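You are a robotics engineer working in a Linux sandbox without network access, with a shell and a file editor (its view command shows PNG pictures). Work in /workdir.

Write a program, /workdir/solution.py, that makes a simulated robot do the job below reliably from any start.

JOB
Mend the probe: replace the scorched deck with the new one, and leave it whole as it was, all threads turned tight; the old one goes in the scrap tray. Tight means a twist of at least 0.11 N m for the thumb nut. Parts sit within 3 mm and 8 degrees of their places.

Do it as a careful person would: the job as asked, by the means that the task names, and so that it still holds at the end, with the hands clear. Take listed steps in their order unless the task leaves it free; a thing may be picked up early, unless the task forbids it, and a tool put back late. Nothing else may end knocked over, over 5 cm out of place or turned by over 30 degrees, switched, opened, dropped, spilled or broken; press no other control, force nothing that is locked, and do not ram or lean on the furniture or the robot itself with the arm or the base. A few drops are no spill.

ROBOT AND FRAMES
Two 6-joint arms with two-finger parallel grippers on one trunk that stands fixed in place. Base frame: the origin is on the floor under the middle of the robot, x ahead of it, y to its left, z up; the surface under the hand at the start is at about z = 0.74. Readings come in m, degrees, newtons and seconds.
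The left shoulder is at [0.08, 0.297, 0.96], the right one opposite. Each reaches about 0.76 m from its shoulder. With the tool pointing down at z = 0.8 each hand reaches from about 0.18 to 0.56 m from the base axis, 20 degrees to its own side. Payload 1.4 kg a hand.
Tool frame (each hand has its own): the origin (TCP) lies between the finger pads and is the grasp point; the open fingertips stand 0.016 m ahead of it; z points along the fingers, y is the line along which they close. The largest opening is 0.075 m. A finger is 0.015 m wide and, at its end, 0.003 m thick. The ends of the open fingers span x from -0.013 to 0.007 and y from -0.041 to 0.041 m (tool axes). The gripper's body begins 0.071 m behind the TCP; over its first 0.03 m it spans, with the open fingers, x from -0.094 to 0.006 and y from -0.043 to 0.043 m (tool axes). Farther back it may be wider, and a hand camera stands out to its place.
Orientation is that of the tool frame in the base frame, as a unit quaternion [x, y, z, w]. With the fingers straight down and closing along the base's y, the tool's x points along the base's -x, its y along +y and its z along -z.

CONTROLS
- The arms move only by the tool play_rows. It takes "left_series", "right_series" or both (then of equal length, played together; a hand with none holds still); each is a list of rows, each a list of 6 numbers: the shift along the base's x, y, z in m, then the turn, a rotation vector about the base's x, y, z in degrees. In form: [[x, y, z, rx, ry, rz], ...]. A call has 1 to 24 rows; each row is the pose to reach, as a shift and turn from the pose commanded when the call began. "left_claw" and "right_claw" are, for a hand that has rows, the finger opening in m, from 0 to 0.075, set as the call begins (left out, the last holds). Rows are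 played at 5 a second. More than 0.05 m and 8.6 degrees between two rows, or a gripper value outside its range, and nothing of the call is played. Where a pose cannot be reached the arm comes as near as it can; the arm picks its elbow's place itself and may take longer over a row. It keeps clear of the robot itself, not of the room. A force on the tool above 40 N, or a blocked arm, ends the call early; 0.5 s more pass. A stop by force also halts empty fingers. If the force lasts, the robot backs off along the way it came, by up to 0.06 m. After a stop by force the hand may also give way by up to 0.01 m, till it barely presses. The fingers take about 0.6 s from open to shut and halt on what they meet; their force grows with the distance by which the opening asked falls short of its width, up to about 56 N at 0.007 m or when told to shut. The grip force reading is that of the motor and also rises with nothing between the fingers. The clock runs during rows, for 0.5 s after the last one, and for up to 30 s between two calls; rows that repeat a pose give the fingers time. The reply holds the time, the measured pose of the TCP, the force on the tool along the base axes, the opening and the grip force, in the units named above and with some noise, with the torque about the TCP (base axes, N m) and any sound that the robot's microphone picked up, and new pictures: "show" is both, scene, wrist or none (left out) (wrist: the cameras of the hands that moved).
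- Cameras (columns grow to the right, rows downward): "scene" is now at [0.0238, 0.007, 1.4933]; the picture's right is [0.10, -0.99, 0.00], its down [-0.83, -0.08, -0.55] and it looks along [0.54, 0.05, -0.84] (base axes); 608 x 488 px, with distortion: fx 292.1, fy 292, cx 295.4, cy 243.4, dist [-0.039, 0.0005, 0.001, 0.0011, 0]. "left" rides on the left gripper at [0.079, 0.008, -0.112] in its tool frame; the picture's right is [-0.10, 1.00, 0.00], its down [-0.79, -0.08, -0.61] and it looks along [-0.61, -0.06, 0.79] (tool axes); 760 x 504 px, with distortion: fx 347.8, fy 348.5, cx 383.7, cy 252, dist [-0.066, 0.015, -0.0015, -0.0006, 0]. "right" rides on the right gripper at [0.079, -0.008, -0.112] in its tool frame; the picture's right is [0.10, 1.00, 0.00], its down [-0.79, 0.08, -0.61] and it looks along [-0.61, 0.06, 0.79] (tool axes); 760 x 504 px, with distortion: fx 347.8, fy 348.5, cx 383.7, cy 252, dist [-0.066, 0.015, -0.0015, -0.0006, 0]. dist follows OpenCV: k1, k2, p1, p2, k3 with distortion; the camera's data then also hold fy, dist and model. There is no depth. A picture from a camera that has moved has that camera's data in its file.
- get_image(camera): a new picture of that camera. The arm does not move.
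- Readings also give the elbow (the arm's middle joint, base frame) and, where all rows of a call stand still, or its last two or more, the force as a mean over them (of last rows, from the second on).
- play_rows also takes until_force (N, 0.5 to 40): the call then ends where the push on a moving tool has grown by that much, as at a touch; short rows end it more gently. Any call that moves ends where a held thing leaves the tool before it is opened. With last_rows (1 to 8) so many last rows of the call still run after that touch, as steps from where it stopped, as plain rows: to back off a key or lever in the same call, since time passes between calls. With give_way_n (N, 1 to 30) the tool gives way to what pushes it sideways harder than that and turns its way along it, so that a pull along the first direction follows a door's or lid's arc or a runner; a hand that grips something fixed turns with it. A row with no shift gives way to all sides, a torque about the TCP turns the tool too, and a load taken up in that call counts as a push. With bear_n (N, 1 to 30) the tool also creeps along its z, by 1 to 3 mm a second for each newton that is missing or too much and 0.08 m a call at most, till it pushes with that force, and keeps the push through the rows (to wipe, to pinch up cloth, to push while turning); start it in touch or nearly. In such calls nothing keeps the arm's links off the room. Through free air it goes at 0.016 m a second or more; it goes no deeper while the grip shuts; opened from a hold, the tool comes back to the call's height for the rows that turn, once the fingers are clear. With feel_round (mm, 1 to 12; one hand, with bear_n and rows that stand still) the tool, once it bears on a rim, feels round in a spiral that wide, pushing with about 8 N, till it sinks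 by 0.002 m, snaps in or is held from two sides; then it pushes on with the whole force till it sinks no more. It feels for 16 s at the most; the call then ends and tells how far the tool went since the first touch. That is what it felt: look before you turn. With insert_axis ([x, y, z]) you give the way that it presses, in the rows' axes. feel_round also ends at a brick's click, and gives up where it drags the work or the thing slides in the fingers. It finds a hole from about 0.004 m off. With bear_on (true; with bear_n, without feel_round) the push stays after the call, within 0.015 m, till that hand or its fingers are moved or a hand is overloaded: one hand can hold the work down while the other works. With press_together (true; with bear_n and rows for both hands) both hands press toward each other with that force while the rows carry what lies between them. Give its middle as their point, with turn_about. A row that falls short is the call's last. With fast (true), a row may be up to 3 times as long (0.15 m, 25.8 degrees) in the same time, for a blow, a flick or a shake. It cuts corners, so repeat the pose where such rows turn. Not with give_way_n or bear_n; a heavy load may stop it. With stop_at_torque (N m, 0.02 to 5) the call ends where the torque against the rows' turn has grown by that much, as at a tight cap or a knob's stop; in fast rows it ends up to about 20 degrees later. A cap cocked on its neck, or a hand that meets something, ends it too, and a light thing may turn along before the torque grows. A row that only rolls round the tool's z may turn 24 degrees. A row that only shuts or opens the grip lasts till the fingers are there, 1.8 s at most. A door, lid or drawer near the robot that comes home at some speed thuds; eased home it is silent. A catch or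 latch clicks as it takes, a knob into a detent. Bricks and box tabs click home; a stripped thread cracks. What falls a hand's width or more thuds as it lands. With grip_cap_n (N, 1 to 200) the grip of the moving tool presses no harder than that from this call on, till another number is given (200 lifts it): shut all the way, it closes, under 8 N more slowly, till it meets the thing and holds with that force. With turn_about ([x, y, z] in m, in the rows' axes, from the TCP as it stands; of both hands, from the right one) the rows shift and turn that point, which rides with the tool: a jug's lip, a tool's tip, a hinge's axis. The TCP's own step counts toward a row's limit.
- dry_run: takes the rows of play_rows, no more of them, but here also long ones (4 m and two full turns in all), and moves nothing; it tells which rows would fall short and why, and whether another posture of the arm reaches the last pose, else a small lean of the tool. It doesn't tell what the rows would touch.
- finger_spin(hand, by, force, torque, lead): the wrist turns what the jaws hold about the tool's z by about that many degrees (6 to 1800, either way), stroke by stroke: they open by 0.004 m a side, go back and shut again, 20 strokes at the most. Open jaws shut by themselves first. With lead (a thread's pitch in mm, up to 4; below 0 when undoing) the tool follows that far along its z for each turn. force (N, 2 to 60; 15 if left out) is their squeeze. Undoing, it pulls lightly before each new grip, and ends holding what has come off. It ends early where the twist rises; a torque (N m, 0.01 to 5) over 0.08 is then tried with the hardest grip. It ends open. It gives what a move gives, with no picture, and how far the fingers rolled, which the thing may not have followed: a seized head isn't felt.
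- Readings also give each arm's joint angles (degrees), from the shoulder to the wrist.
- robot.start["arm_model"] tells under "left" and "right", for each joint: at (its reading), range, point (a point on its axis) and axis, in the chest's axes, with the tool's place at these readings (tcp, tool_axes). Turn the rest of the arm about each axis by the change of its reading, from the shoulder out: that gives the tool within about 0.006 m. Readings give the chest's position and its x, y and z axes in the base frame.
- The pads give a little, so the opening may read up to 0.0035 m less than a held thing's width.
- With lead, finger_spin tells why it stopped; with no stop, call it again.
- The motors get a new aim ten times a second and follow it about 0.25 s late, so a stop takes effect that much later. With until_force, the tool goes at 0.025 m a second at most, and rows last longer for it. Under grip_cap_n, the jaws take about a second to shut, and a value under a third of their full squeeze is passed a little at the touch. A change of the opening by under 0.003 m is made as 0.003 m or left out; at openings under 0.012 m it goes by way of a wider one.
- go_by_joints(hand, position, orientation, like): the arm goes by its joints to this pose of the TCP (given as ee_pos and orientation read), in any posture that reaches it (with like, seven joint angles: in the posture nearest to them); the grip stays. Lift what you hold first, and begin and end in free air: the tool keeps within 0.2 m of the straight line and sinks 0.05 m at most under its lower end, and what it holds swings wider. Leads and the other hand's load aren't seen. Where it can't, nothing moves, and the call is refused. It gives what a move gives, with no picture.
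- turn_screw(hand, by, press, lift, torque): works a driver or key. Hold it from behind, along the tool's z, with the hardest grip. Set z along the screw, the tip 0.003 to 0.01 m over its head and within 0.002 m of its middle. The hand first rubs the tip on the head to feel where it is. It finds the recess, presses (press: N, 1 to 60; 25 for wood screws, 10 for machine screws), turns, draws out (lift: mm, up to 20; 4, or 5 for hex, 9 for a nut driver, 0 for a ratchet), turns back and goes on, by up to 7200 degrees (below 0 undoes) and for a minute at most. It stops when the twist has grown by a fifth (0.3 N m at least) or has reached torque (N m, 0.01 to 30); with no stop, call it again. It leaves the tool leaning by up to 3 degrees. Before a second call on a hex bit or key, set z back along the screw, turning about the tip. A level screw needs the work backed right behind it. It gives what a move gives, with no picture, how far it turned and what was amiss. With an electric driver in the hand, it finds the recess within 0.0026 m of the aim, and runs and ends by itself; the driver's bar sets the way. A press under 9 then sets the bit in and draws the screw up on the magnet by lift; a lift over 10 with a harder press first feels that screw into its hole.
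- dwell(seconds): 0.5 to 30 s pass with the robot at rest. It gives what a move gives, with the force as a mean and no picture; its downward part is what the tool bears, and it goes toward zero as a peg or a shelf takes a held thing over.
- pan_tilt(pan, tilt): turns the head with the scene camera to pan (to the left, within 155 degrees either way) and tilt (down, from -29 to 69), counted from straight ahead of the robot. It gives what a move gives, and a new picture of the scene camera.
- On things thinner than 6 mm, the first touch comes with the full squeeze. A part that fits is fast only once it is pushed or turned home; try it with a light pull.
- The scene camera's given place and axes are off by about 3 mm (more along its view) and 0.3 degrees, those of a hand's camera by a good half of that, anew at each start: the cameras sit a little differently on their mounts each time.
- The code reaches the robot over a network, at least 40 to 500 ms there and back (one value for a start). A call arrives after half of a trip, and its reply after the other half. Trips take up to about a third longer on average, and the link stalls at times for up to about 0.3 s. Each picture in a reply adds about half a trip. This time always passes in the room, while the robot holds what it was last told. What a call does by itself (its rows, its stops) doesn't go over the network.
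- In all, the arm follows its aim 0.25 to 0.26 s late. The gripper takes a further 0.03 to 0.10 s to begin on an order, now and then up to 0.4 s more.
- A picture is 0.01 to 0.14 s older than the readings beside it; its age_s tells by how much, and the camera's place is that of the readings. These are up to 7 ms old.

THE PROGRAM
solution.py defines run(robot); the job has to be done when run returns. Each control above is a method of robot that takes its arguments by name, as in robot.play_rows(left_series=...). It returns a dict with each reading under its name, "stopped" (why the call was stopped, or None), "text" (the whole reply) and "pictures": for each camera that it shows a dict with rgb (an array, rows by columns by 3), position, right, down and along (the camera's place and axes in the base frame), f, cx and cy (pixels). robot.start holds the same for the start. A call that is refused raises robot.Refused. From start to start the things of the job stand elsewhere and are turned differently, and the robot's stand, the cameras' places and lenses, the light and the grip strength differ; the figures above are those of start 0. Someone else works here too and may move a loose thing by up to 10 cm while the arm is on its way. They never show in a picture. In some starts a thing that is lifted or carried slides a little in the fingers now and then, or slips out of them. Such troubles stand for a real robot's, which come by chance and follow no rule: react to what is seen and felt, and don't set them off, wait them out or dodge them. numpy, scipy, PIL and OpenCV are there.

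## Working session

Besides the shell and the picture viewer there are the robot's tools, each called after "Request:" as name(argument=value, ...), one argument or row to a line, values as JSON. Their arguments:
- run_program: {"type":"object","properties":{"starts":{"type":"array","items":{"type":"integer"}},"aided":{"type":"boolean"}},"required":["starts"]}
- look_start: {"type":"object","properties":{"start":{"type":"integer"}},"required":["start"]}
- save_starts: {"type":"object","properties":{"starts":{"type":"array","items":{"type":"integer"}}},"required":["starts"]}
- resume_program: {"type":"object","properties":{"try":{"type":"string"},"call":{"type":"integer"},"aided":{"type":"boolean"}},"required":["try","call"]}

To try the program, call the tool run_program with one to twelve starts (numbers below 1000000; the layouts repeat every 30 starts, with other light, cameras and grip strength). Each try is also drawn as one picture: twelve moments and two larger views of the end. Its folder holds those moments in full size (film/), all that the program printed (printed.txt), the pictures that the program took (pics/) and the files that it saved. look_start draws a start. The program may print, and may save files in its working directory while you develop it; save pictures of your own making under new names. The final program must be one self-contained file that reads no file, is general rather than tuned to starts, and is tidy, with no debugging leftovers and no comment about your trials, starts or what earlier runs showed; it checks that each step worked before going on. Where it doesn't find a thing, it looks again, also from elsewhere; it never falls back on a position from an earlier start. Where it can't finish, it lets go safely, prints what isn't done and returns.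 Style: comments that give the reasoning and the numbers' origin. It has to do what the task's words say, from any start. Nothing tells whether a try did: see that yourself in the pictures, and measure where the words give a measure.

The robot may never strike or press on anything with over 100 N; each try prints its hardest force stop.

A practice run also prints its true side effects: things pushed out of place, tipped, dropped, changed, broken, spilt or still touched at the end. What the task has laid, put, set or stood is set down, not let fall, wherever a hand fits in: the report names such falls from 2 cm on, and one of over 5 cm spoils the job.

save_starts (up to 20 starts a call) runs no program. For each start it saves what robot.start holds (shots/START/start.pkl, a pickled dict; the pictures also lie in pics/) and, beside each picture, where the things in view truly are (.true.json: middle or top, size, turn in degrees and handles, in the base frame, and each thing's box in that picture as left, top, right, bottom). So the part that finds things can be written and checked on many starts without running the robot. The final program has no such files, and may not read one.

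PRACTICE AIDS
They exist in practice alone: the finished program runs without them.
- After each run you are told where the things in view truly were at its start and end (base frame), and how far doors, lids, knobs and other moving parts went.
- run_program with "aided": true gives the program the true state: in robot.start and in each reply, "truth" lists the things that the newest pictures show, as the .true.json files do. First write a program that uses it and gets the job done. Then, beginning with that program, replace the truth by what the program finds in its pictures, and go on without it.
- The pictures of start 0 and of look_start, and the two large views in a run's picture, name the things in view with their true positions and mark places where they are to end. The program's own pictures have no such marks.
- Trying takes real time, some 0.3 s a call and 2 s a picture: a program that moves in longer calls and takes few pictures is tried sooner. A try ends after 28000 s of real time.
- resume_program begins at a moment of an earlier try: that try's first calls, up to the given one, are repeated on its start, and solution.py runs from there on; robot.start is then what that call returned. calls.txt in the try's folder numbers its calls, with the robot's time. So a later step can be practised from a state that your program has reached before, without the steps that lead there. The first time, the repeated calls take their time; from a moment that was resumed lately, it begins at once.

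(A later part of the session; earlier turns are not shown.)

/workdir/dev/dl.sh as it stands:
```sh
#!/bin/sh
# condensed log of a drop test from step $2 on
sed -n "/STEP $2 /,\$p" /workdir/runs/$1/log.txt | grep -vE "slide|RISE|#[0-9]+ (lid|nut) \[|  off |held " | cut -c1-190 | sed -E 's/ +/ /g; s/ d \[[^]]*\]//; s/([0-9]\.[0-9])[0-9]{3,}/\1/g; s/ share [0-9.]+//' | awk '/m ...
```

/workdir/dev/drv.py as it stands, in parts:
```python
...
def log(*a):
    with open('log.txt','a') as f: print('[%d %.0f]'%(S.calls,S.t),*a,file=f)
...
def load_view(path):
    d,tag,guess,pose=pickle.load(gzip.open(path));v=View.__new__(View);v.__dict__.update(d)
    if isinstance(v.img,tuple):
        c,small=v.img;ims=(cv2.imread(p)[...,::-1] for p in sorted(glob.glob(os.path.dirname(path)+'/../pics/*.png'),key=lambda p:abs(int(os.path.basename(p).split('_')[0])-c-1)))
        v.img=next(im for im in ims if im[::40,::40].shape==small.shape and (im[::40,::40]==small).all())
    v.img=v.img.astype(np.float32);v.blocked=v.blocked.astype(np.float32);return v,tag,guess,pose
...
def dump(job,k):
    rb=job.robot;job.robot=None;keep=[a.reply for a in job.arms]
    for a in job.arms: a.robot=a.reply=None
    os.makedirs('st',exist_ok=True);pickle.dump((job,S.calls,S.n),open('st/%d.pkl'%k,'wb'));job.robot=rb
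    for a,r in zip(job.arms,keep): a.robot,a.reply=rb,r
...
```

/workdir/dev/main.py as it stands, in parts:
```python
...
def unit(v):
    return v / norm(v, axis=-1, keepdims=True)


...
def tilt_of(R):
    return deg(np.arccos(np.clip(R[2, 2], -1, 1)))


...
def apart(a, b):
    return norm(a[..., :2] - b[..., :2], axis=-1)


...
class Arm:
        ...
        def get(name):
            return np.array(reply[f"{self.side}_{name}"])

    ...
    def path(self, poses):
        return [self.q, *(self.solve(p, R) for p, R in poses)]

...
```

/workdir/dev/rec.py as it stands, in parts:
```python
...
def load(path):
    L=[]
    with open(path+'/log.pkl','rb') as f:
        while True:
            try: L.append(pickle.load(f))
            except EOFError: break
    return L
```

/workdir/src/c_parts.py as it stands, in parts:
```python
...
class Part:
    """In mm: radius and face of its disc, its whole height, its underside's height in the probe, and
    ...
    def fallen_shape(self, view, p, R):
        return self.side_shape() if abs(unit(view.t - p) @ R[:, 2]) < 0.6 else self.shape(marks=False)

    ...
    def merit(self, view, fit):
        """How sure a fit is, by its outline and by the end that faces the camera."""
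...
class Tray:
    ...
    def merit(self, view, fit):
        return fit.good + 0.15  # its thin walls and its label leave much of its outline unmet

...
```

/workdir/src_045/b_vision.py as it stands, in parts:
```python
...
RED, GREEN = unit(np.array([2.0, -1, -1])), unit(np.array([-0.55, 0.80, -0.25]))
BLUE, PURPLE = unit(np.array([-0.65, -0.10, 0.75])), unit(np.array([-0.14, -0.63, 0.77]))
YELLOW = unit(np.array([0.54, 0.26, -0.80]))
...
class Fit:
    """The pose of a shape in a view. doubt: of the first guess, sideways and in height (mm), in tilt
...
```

```bash
cd /workdir && grep -E "held shell|shut shell" runs/048_start3000/log.txt | tail -9 | cut -c1-170; echo; dev/dl.sh 048_start3004 8 | sed -n '/DROP shell/,$p' | grep -v "locate shell" | head -14;  echo ...; dev/dl.sh 048_start3004 9 | sed -n '/DROP/,$p' | head -14; echo; dev/dl.sh 048_start3005 8 | sed -n '/DROP shell/,$p' | grep -v "locate shell" | head -14; echo; dev/dl.sh 048_start3003 11 | sed -n '/DROP/,$p' | head -24
```

```text
[138 342]     #105 held shell [436.7 280.1 768.3] d [0.1 0.4 0.1] tilt 89.9 yaw -143 good 0.60 share 0.90 | true err [31. 15. 34.] yaw 99 tilt 90
[140 348]     #106 held shell [534.  291.5 787.2] d [ 0. -0. -0.] tilt 90.0 yaw 70 good 0.64 share 0.89 | true err [ 33. -13.  34.] yaw -1 tilt 90
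[150 369]    shut shell [-0.32  1.29 -0.91] 0.0566
[150 369]     #115 held shell [534.1 290.2 767.6] d [-0.1 -0.2  0.1] tilt 89.8 yaw 160 good 0.86 share 0.88 | true err [ 33. -14.  34.] yaw 89 tilt 90
[153 380]     #116 held shell [543.5 297.7 766.7] d [-3.4 -1.6 -0.7] tilt 8.7 yaw -87 good 0.15 share 0.84 | true err [-4. -9. 27.] yaw 100 tilt 180
[157 388]     #117 held shell [528.7 189.7 765.6] d [-3.5 -1.6 -1.7] tilt 8.8 yaw -99 good 0.14 share 0.86 | true err [ -6. -10.  26.] yaw 100 tilt 179
[161 398]     #118 held shell [390.3 417.  770.6] d [-3.5 -0.6  2.7] tilt 8.2 yaw -93 good 0.14 share 0.84 | true err [-5. -5. 31.] yaw 100 tilt 179
[165 407]     #119 held shell [390.3 520.4 768.4] d [-3.1 -1.6  1.2] tilt 8.7 yaw -78 good 0.16 share 0.84 | true err [-2. -7. 28.] yaw 101 tilt 180
[169 415]     #120 held shell [285.1 516.9 769.7] d [-2.7 -1.7  3. ] tilt 8.0 yaw -68 good 0.13 share 0.83 | true err [-1. -4. 30.] yaw 101 tilt 180

[111 294] DROP shell [319.11 252.45 896.43] gaps [('probe', -4)]
[113 302] TROUBLE dropped on purpose
[117 308] #87 fallen shell [282.5 279.4 769.4] tilt 90.5 yaw 42 good 0.33 | true err [59. 28. 37.] yaw -174 tilt 90
   m 0.29 0.33
[117 308] #89 fallen shell [224.2 241.4 770.6] tilt 91.0 yaw 41 good 0.66 | true err [ 1. -10. 39.] yaw -175 tilt 90
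   m 0.26 0.66
[117 308] DRAG shell right 45.0 44 [224.16 241.35 770.62] [47.48 36.69 0. ] 21.1
[120 321] #91 fallen shell [193.4 293.3 782.5] tilt 91.8 yaw 127 good 0.76 | true err [-30. 42. 51.] yaw -89 tilt 90
   m 0.36 0.76
[120 321] RIGHT shell right 51.5 49 [214.65 264.29 726.38] [ 0.59 -0.81 -0.03] cost 12.0
[122 326] #93 fallen shell [195.5 291.9 780.5] tilt 92.0 yaw 127 good 0.78 | true err [-27. 41. 48.] yaw -89 tilt 90
   m 0.40 0.78
[123 329] #95 fallen shell [195. 290.8 780.8] tilt 91.9 yaw 127 good 0.78 | true err [-28. 40. 49.] yaw -89 tilt 90
   m 0.64 0.78
...
[145 377] DROP radio deck [334.33 228.84 897.81] gaps [('probe', -24)]
[146 378] !! ['heard: thud'] None
[147 382] TROUBLE dropped on purpose
[151 388] #115 locate radio deck [338.9 224.9 740.3] tilt 0.0 yaw 65 good 0.40 | true err [ 105. -293. 0.] yaw 50 tilt 0
[151 388] #116 fallen radio deck [360.7 228. 765.1] tilt 90.6 yaw 72 good 0.25 | true err [ 127. -290. 25.] yaw 57 tilt 0
   m 0.40 0.25
[151 388] #117 locate radio deck [338.9 224.9 740.3] tilt 0.0 yaw 65 good 0.40 | true err [ 105. -293. 0.] yaw 50 tilt 0
[151 388] #118 fallen radio deck [199.4 132.8 765.1] tilt 89.9 yaw -0 good 0.65 | true err [ -35. -385. 25.] yaw -15 tilt 0
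   m 0.40 0.65
[151 388] DRAG radio deck left 0.0 -20 [199.36 132.78 765.11] [90. -0.6 0. ] 20.8
[152 395] #119 locate radio deck [175.9 174.4 737.8] tilt 0.1 yaw 0 good 0.29 | true err [ -58. -344. -2.] yaw -15 tilt 0
[152 395] #120 fallen radio deck [199.2 162.7 764.7] tilt 86.9 yaw -1 good 0.63 | true err [ -35. -355. 25.] yaw -16 tilt 0
   m 0.29 0.63
[152 395] TROUBLE no hand can get at the radio deck

[134 300] DROP shell [338.73 273.32 893.92] gaps [('probe', -29), ('nut', 9)]
[136 307] TROUBLE dropped on purpose
[140 312] #103 fallen shell [387.4 282.8 769.7] tilt 90.0 yaw 66 good 0.64 | true err [-17. -33. 41.] yaw 94 tilt 90
   m 0.23 0.64
[140 312] DRAG shell left 0.0 0 [387.37 282.85 769.69] [ 54.73 106.79 0. ] 11.8
[141 316] #105 fallen shell [386.6 284. 770.1] tilt 90.9 yaw 63 good 0.67 | true err [-17. -32. 41.] yaw 91 tilt 90
   m 0.28 0.67
[143 322] dragged [-0.54 -2.16 -9.55] [-2.3 -1.4 0.5]
[144 324] #107 fallen shell [418.9 432.5 770. ] tilt 90.6 yaw 84 good 0.78 | true err [ 2. 36. 42.] yaw 92 tilt 90
   m 0.21 0.78
[144 324] RIGHT shell left 66.7 27 [414.41 396.77 714.65] [-0.13 -0.99 -0.01] cost 4.3
[146 331] #109 fallen shell [420.7 432.4 769.1] tilt 90.2 yaw 88 good 0.70 | true err [ 4. 36. 41.] yaw 96 tilt 90
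   m 0.23 0.70
[147 333] #111 fallen shell [420.5 433.6 768.8] tilt 90.1 yaw 83 good 0.72 | true err [ 3. 38. 41.] yaw 91 tilt 90

[171 375] DROP camera deck [354.58 219.23 900.84] gaps [('probe', -25), ('nut', 8), ('shell', -1)]
[172 376] !! ['heard: thud'] None
[173 380] TROUBLE dropped on purpose
[177 385] #151 locate camera deck [369.6 211.4 740. ] tilt 0.0 yaw -44 good 0.00 | true err [-188. -156. 0.] yaw -73 tilt 0
[177 385] #152 fallen camera deck [343.5 153.6 764.9] tilt 89.5 yaw 48 good 0.58 | true err [-215. -213. 25.] yaw 19 tilt 0
   m 0.00 0.58
[177 385] RIGHT camera deck left -104.7 0 [346.83 157.35 757.98] [0.67 0.74 0.01] cost 16.8
[178 390] #153 locate camera deck [336. 144. 740.3] tilt 0.0 yaw 48 good 0.12 | true err [-222. -223. 0.] yaw 19 tilt 0
[178 390] #154 fallen camera deck [339.6 142.6 757.4] tilt 177.4 yaw -180 good 0.14 | true err [-218. -224. 17.] yaw 151 tilt 0
   m -0.38 0.14
[178 390] TROUBLE the camera deck is not where it was
[181 398] #155 locate camera deck [342.9 156.3 739.7] tilt 0.0 yaw 48 good 0.20 | true err [-215. -211. -0.] yaw 19 tilt 0
[181 398] #156 fallen camera deck [389. 134.1 764.6] tilt 90.5 yaw -118 good 0.52 | true err [-169. -233. 25.] yaw -147 tilt 0
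   m -0.30 0.52
[181 398] TROUBLE no hand can get at the camera deck
[182 400] TROUBLE no hand can get at the camera deck
[183 403] TROUBLE no hand can get at the camera deck
[184 405] TROUBLE no hand can get at the camera deck
[184 405] FAIL no hand can get at the camera deck
```

```bash
cd /workdir && sed -n 1,82p src/b_vision.py; echo ...; sed -n 186,222p src/b_vision.py; sed -n 254,293p src/b_vision.py
```

```text
# ---------------------------------------------------------------------------------------------
# Pictures and the fitting of outlines
# ---------------------------------------------------------------------------------------------

# Directions in RGB: how the inside of an outline differs from what lies outside it.
ANY = np.zeros(3)
DARK = -unit(np.ones(3))
RED, GREEN = unit(np.array([2.0, -1, -1])), unit(np.array([-0.55, 0.80, -0.25]))
BLUE, PURPLE = unit(np.array([-0.65, -0.10, 0.75])), unit(np.array([-0.14, -0.63, 0.77]))
YELLOW = unit(np.array([0.54, 0.26, -0.80]))


class View:
    """A picture with its lens and its place (t, R) in the base frame."""

    def __init__(self, picture):
        self.img = picture["rgb"].astype(np.float32)
        self.K = np.array([[picture["f"], 0, picture["cx"]],
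                           [0, picture.get("fy", picture["f"]), picture["cy"]], [0, 0, 1.0]])
        self.dist = np.array(picture.get("dist", np.zeros(5)), float)
        u, _, vt = np.linalg.svd(np.c_[picture["right"], picture["down"], picture["along"]])
        self.R, self.t = u @ vt, np.array(picture["position"], float)
        self.blocked = np.zeros(self.img.shape[:2], np.float32)

    def px(self, points):
        """Pixels of base-frame points; what lies behind or far beside the lens lands off the picture."""
        c = (points - self.t) @ self.R
        x, y = (np.clip(c[..., k] / np.maximum(c[..., 2], 1e-4), -1.6, 1.6) for k in (0, 1))
        k1, k2, p1, p2, k3 = self.dist
        r = x * x + y * y
        g = 1 + r * (k1 + r * (k2 + r * k3))
        u = x * g + 2 * p1 * x * y + p2 * (r + 2 * x * x)
        v = y * g + p1 * (r + 2 * y * y) + 2 * p2 * x * y
        return np.stack([u * self.K[0, 0] + self.K[0, 2], v * self.K[1, 1] + self.K[1, 2]], -1)

    def sample(self, uv, image=None):
        image = self.img if image is None else image
        m = np.asarray(uv, np.float32).reshape(-1, uv.shape[-2], 2)
        out = cv2.remap(image, m[..., 0], m[..., 1], cv2.INTER_LINEAR, borderMode=cv2.BORDER_REPLICATE)
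        return out.reshape(uv.shape[:-1] + image.shape[2:])

    def sees(self, uv):
        size = np.array(self.img.shape[1::-1])
        return (uv > 3).all(-1) & (uv < size - 4).all(-1) & (self.sample(uv, self.blocked) < 0.01)

    def block(self, points, margin=3):
        """Leave out of all fits what the hull of these points covers."""
        hull = cv2.convexHull(np.round(self.px(points)).astype(np.int32))
        cv2.fillPoly(self.blocked, [hull], 1)
        cv2.polylines(self.blocked, [hull], True, 1, 2 * margin)

    def from_above(self, xy, reach, height, cell):
        """The picture redrawn on a level plane: its points, their colours, and which are in sight."""
        steps = np.arange(-reach, reach + cell / 2, cell)
        points = at(xy, height) + np.stack(np.broadcast_arrays(steps[:, None], steps, 0.0), -1)
        uv = self.px(points)
        return points, self.sample(uv), self.sees(uv)

    def likeness(self, colours, hue):
        """0..1 for how clearly colours have this hue. Most of a picture is grey: that sets the white."""
        c = colours / unit(np.median(self.img[::4, ::4].reshape(-1, 3), axis=0))
        c = (c - c.mean(-1, keepdims=True)) / (c.mean(-1, keepdims=True) + 10)
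        along = c @ hue
        return np.clip((along - 1.8 * norm(c - along[..., None] * hue, axis=-1) - 0.05) / 0.15, 0, 1)


class Shape:
    """Edges of a thing, and upright cylinders that hide edges, in its own frame; given in mm."""

    def __init__(self):
        self.solids, self.rings, self.flanks, self.lines, self.blocks = [], [], [], [], []

    def solid(self, r, z0, z1, x=0, y=0):
        self.solids.append(np.array([x, y, r, z0, z1]) * MM)
        return self

    def ring(self, r, z, inside=ANY, x=0, y=0):
        self.rings.append((*np.array([x, y, r, z]) * MM, inside))
        return self

    def flank(self, r, z0, z1, inside=ANY, x=0, y=0):
...
                                Jt @ self.steps[step][..., None] + (weight @ prior)[:, None])[..., 0]

        def score(xs):
            k = np.round((xs @ self.J.T - self.steps[0]) * 2).astype(int)
            hit = e[np.arange(self.count), np.clip(k, 0, len(self.steps) - 1)] * (k >= 0) * (k < len(self.steps))
            return (hit * hit / (hit * hit + 25)).sum(1) - ((xs - prior) @ weight * (xs - prior)).sum(1)

        best = np.vstack([poses[np.argsort(-score(poses))[:12]], np.zeros(6)])
        best = np.array([self.refine(x, prior, weight, (2, 1.2, 0.8)) for x in best])
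        return best[score(best).argmax()]


class Fit:
    """The pose of a shape in a view. doubt: of the first guess, sideways and in height (mm), in tilt
    and in yaw (degrees). good: the share of the outline in sight that meets an edge."""

    def __init__(self, view, shape, p, R, doubt, spans=(10, 4)):
        side, height, tilt, yaw = doubt
        weight = np.diag(np.r_[np.array([side, side, height]) * MM, rad([tilt, tilt, yaw])] ** -2.0)
        self.p, self.R, self.good = p, R, 0.0
        for span in (*spans, 0, 0):
            self.edges = edges = Edges(view, shape, self.p, self.R, max(span, 3))
            if edges.count < 12 or edges.share < 0.2:
                return
            prior = np.r_[p - self.p, rotvec(R @ self.R.T)]
            x = edges.consensus(prior, weight) if span else edges.refine(np.zeros(6), prior, weight, (1, 0.7, 0.5))
            self.p, self.R = self.p + x[:3], rot(x[3:]) @ self.R
        self.good = edges.met.mean()


def edge_field(colours):
    """The edges' directions, as cosine and sine of the doubled angle: so either side may be the brighter."""
    down, right = np.gradient(cv2.GaussianBlur(colours, (0, 0), 1.0), axis=(0, 1))
    return (np.dstack([(down * down - right * right).sum(2), 2 * (down * right).sum(2)])
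            / ((down * down + right * right).sum(2) + 6)[..., None])


    score = mean(field[..., 0], rim, np.cos(angle)) + mean(field[..., 1], rim, np.sin(angle))
    if hue is not None:
        like = view.likeness(colours, hue)
        inside = mean(like, r < radius)
        score = (score + inside - mean(like, (r > 1.2 * radius) & (r < 1.4 * radius))) * (inside > 0.2)
    score = score * (apart(points, xy) < reach)
    peak = (score == cv2.dilate(score, np.ones((n, n), np.uint8))) & (score > 0.15)
    return [at(p) for p in points[peak][np.argsort(-score[peak])[:int(2 + 15 * reach)]]]


class Table:
    """Where the scene camera sees bare table: smooth, and of the tint that most of it has."""
    CELL = 0.005

    def __init__(self, view):
        self.points, colours, seen = view.from_above(AHEAD, 0.7, 0.0, self.CELL)
        colours = cv2.GaussianBlur(colours, (0, 0), 0.8)
        grey = colours.mean(-1) + 1
        tint = colours / grey[..., None]
        middle = (np.abs(self.points[..., :2] - AHEAD) < [0.13, 0.3]).all(-1)
        # Shadows dim the table by up to 40 %, but softly: under 4 % from cell to cell.
        bare = (seen & (norm(tint - np.median(tint[middle], axis=0), axis=-1) < 0.09)
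                & (grey > 0.5 * np.median(grey[middle])) & (norm(np.gradient(np.log(grey)), axis=0) < 0.045))
        labels = cv2.connectedComponents(bare.astype(np.uint8), connectivity=4)[1]
        bare = (labels == np.bincount(labels[middle & bare], minlength=1).argmax()).astype(np.uint8)
        self.map = self.CELL * (cv2.distanceTransform(bare, cv2.DIST_L2, 5)
                                - cv2.distanceTransform(1 - bare, cv2.DIST_L2, 5))

    def room(self, p):
        """How far the table is bare around a place; below zero, how far it is to bare table."""
        cells = np.round((p[..., :2] - self.points[0, 0, :2]) / self.CELL).astype(int).clip(0, len(self.map) - 1)
        return self.map[cells[..., 0], cells[..., 1]]

    def take(self, p, radius):
        self.map = np.minimum(self.map, apart(self.points, p) - radius)

    def spots(self, radius):
        points = self.points[::3, ::3].reshape(-1, 3)
        return points[self.room(points) > radius]
```

```bash
cd /workdir && cat mont.py; ls runs/048_start3001/pics | tail -22 | tr '\n' ' '; cd runs; python3 ../mont.py /tmp/m.png 6 0.66 048_start3002/v/102.jpg 048_start3002/v/111.jpg 048_start3002/v/117.jpg 048_start3002/v/119.jpg 048_start3003/v/152.jpg 048_start3003/v/156.jpg 048_start3004/v/118.jpg 048_start3004/v/120.jpg 048_start3000/v/096.jpg 048_start3000/v/115.jpg 048_start3000/v/116.jpg 048_start3004/v/089.jpg
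```

```text
import sys
from PIL import Image
out=sys.argv[1]; cols=int(sys.argv[2]); sc=float(sys.argv[3]); fs=sys.argv[4:]
ims=[Image.open(f).convert('RGB') for f in fs]
ims=[i.resize((int(i.width*sc),int(i.height*sc)),Image.LANCZOS) for i in ims]
w=max(i.width for i in ims);h=max(i.height for i in ims)
W=Image.new('RGB',(w*cols,h*((len(ims)+cols-1)//cols)))
for k,i in enumerate(ims): W.paste(i,((k%cols)*w,(k//cols)*h))
W.save(out)
161_left.json 161_left.png 162_left.json 162_left.png 164_left.json 164_left.png 169_right.json 169_right.png 174_left.json 174_left.png 175_left.json 175_left.png 177_left.json 177_left.png 182_right.json 182_right.png 187_left.json 187_left.png 188_left.json 188_left.png 190_left.json 190_left.png 
```

View /tmp/m.png

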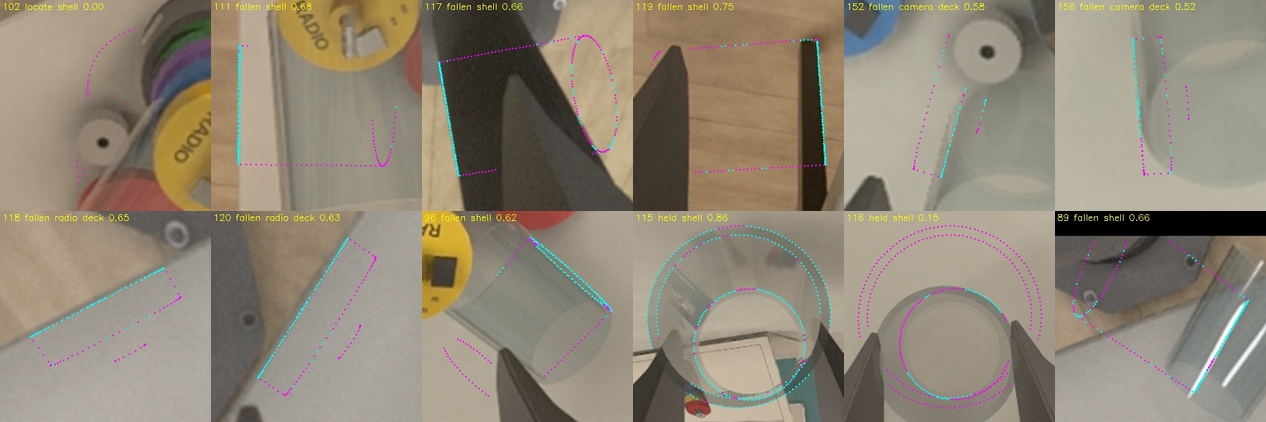

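View /workdir/runs/048_start3001/film.png

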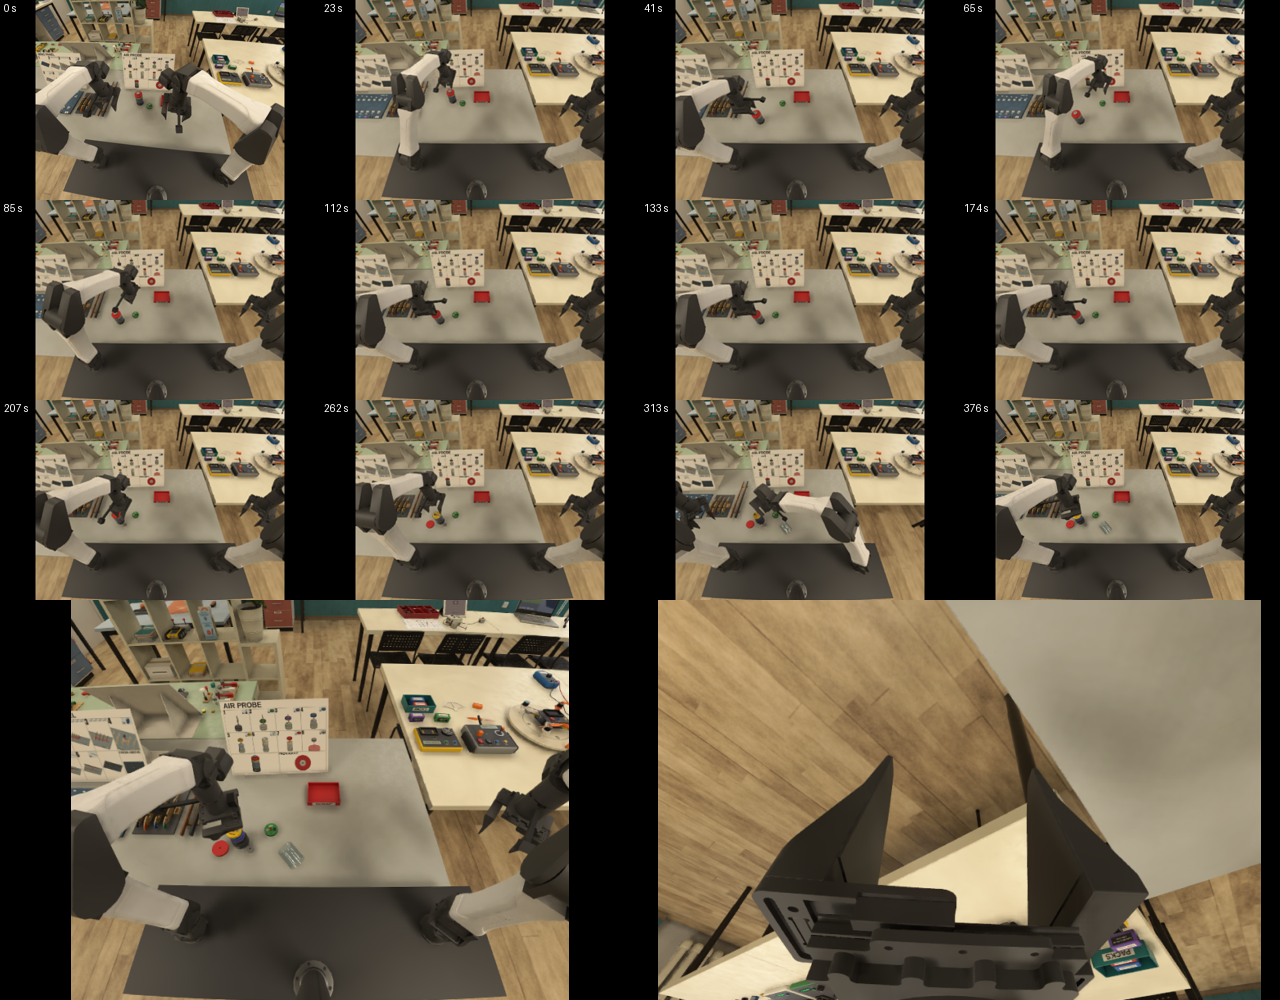

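```bash
cd /workdir && sed -n 128,184p src/b_vision.py; cat > dev/t30.py <<'E'
import glob,gzip,pickle,sys,collections
from drv import *
P={p.name:p for p in [Part("scorched deck", GREEN, 25, 10, 18, 30, 2, 30),Part("new deck", GREEN, 25, 10, 18, 30, 2, 30),Part("camera deck", PURPLE, 25, 10, 18, 48, 2, 30),Part("compass deck", BLUE, 25, 10, 18, 66, 2, 30),Part("radio deck", YELLOW, 25, 10, 18, 84, 2, 30),Part("shell", None, 29, 72, 72, 30, 50, 15),Part("lid", RED, 29, 10, 10, 102, 2.5, 30),Part("nut", None, 11.7, 14, 14, 117, 1.5, 30)]}
out=[]
for lg in sorted(glob.glob('/workdir/runs/*/log.txt')):
    d=os.path.dirname(lg)
    for l in open(lg):
        if ' fallen ' in l and '#' in l and 'true err' in l:
            n=int(l.split('#')[1].split()[0]);f=d+'/v/%03d.pkl'%n
            try: v,tag,guess,(p,R)=load_view(f)
            except Exception as e: continue
            part=P[tag[7:]];part.fallen=True;t=getattr(v,'meta',{}).get('true')
            if not t: continue
            if v.meta['good']<0.3: continue
            fit=Fit(v,part.fallen_shape(v,p,R),p,R,(.1,.1,.1,.1),())
            e=fit.edges
            if not hasattr(e,'met'): continue
            mid=p+(part.top/2)*R[:,2];ok=apart(mid,np.array(t['centre']))<0.012 and t['tilt']>20 and (abs(tilt_of(R)-t['tilt'])<25 or part.name=='shell' and abs(t['tilt']-90)<10)
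            out.append(dict(f=f,name=part.name,ok=ok,good=fit.good,uv=e.uv,met=e.met,merit=part.merit(v,fit),facing=unit(v.t-p)@R[:,2],share=e.share,tilt=tilt_of(R)))
pickle.dump(out,open('/tmp/fallen.pkl','wb'));print(len(out),collections.Counter((o['name'],bool(o['ok'])) for o in out))
E
PYTHONPATH=dev:$PYTHONPATH python3 dev/t30.py
```

```text
            a, b = (ray[:, :2] ** 2).sum(1) + 1e-12, (o * ray[:, :2]).sum(1)
            root = np.sqrt(np.maximum(b * b - a * ((o * o).sum(1) - (r - 2e-4) ** 2), 0))
            levels = np.sort((np.array([[z0 + 2e-4], [z1 - 2e-4]]) - points[:, 2]) / ray[:, 2], axis=0)
            enter = np.maximum(np.maximum((-b - root) / a, levels[0]), 0)
            seen &= enter >= np.minimum((-b + root) / a, levels[1])
        return points[seen], tangents[seen], inside[seen]


class Edges:
    """Edge strength along the normals of a drawn outline, and how the outline moves with its pose."""

    def __init__(self, view, shape, p, R, span):
        points, tangents, inside = shape.outline((view.t - p) @ R, 2.5 * norm(view.t - p) / view.K[0, 0])
        arms = points @ R.T
        uv = view.px(p + arms)
        keep = view.sees(uv)
        self.count, self.share, self.information = int(keep.sum()), keep.mean(), np.zeros((6, 6))
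        if self.count < 12:
            return
        arms, uv, inside = arms[keep], uv[keep], inside[keep]
        along = unit(view.px(p + arms + 1e-4 * tangents[keep] @ R.T) - uv)
        normal = np.c_[-along[:, 1], along[:, 0]]
        shift = np.stack([((view.px(p + arms + 1e-5 * e) - uv) * normal).sum(1) / 1e-5 for e in np.eye(3)], 1)
        self.J = np.c_[shift, np.cross(arms, shift)]
        self.uv, self.normal = uv, normal
        steps = np.arange(-span - 2, span + 2.01, 0.5)
        profile = sum(view.sample(uv[:, None] + normal[:, None] * steps[:, None] + along[:, None] * k)
                      for k in (-1, 0, 1)) / 3
        slope = 2 * gaussian_filter1d(profile, 1.6, axis=1, order=1)[:, 4:-4]
        signed = np.maximum(-(slope * inside[:, None]).sum(2), 0)
        self.steps = steps[4:-4]
        self.strength = e = np.where(inside.any(1)[:, None], signed, norm(slope, axis=2))
        self.crest = np.pad((e[:, 1:-1] >= e[:, :-2]) & (e[:, 1:-1] > e[:, 2:]), ((0, 0), (1, 1)))

    def refine(self, x, prior, weight, widths):
        """Robust least squares to the nearest crests; widths (px) narrow from round to round."""
        e, rows = self.strength, np.arange(self.count)
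        for width in widths:
            near = np.exp(-0.5 * ((self.steps - (self.J @ x)[:, None]) / (1.2 * width)) ** 2)
            k = np.clip((np.sqrt(e) * near * self.crest).argmax(1), 1, len(self.steps) - 2)
            a, b, c = e[rows, k - 1], e[rows, k], e[rows, k + 1]
            offset = self.steps[k] + 0.5 * np.clip(0.5 * (a - c) / np.minimum(a - 2 * b + c, -1e-6), -1, 1)
            b = b * self.crest[rows, k]
            w = b * b / (b * b + 16) / (1 + ((offset - self.J @ x) / width) ** 2) ** 2
            self.information = self.J.T @ (self.J * w[:, None])
            x = np.linalg.solve(self.information + weight, self.J.T @ (w * offset) + weight @ prior)
        # Grain gives slopes of up to about 2.5 grey levels a pixel.
        self.met = (np.abs(offset - self.J @ x) < 0.8) & (b > 2.5)
        return x

    def consensus(self, prior, weight):
        """The pose that most edges agree on, from many random sets of six crests."""
        e = self.strength
        chance = (e * e / (e * e + 36) * self.crest).ravel() ** 2 + 1e-9
        drawn = np.random.default_rng(0).choice(e.size, (1500, 6), p=chance / chance.sum())
        point, step = np.divmod(drawn, len(self.steps))
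        Jt = self.J[point].transpose(0, 2, 1)Traceback (most recent call last):
  File "/workdir/dev/t30.py", line 12, in <module>
    part=P[tag[7:]];part.fallen=True;t=getattr(v,'meta',{}).get('true')
         ~^^^^^^^^^
KeyError: 'probe'
```

```bash
cd /workdir && sed -i 's/            part=P\[tag\[7:\]\];/            if tag[7:] not in P: continue\n            part=P[tag[7:]];/' dev/t30.py && PYTHONPATH=dev:$PYTHONPATH python3 dev/t30.py && cat > dev/t31.py <<'E'
import pickle,numpy as np
from scipy.spatial import cKDTree
O=pickle.load(open('/tmp/fallen.pkl','rb'))
def once(o,r):
    w=1/np.array([len(k) for k in cKDTree(o['uv']).query_ball_point(o['uv'],r)]);return (w*o['met']).sum()/w.sum()
for cls in ('shell','deck','lid','nut'):
  for ok in (True,False):
    L=[o for o in O if o['name'].endswith(cls) and o['ok']==ok and (ok or o['merit']>0.45)]
    if not L: continue
    print(cls,ok,len(L))
    q=[0,5,25,50] if ok else [50,75,95,100]
    print('   good',np.percentile([o['good'] for o in L],q).round(2),'merit',np.percentile([o['merit'] for o in L],q).round(2),*[('r',r,np.percentile([o['merit']-o['good']+once(o,r) for o in L],q).round(2)) for r in (3,5)])
E
python3 dev/t31.py
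```

```text
205 Counter({('new deck', True): 44, ('shell', False): 33, ('shell', True): 31, ('nut', False): 27, ('nut', True): 22, ('new deck', False): 11, ('lid', False): 10, ('camera deck', False): 9, ('radio deck', False): 9, ('compass deck', False): 7, ('scorched deck', False): 2})
shell True 31
   good [0.57 0.62 0.67 0.71] merit [0.57 0.62 0.67 0.71] ('r', 3, array([0.39, 0.6 , 0.7 , 0.74])) ('r', 5, array([0.34, 0.62, 0.7 , 0.73]))
shell False 25
   good [0.68 0.73 0.82 0.85] merit [0.68 0.73 0.82 0.85] ('r', 3, array([0.62, 0.73, 0.85, 0.88])) ('r', 5, array([0.58, 0.74, 0.84, 0.86]))
deck True 44
   good [0.8  0.87 0.95 0.97] merit [0.8  0.87 0.95 0.97] ('r', 3, array([0.85, 0.88, 0.95, 0.97])) ('r', 5, array([0.83, 0.88, 0.95, 0.97]))
deck False 22
   good [0.53 0.6  0.7  0.96] merit [0.53 0.57 0.65 0.71] ('r', 3, array([0.49, 0.54, 0.64, 0.72])) ('r', 5, array([0.5 , 0.57, 0.64, 0.73]))
lid False 1
   good [0.45 0.45 0.45 0.45] merit [0.45 0.45 0.45 0.45] ('r', 3, array([0.46, 0.46, 0.46, 0.46])) ('r', 5, array([0.5, 0.5, 0.5, 0.5]))
nut True 22
   good [0.45 0.5  0.6  0.71] merit [0.55 0.6  0.73 0.89] ('r', 3, array([0.52, 0.59, 0.72, 0.87])) ('r', 5, array([0.52, 0.56, 0.71, 0.91]))
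nut False 23
   good [0.46 0.51 0.57 0.65] merit [0.68 0.8  0.88 0.89] ('r', 3, array([0.55, 0.83, 0.97, 0.98])) ('r', 5, array([0.59, 0.81, 0.9 , 0.93]))
```

```bash
cd /workdir && cat >> dev/t31.py <<'E'
import os,cv2
L=[o for o in O if not o['ok'] and o['merit']>0.55 and o['name'] in('shell','nut')]+[o for o in O if o['ok'] and once(o,5)+o['merit']-o['good']<0.6]
ims=[]
for o in L:
    im=cv2.resize(cv2.imread(o['f'][:-3]+'jpg'),(150,150),interpolation=cv2.INTER_AREA)
    cv2.putText(im,'%s %.2f %.2f'%('T' if o['ok'] else 'F',o['merit'],o['merit']-o['good']+once(o,5)),(2,145),0,.5,(0,0,255),1);ims.append(im)
ims+=[ims[0]*0]*(-len(ims)%10)
cv2.imwrite('/tmp/m.png',np.vstack([np.hstack(ims[i:i+10]) for i in range(0,len(ims),10)]))
E
python3 dev/t31.py >/dev/null
```

```text
(no output)
```

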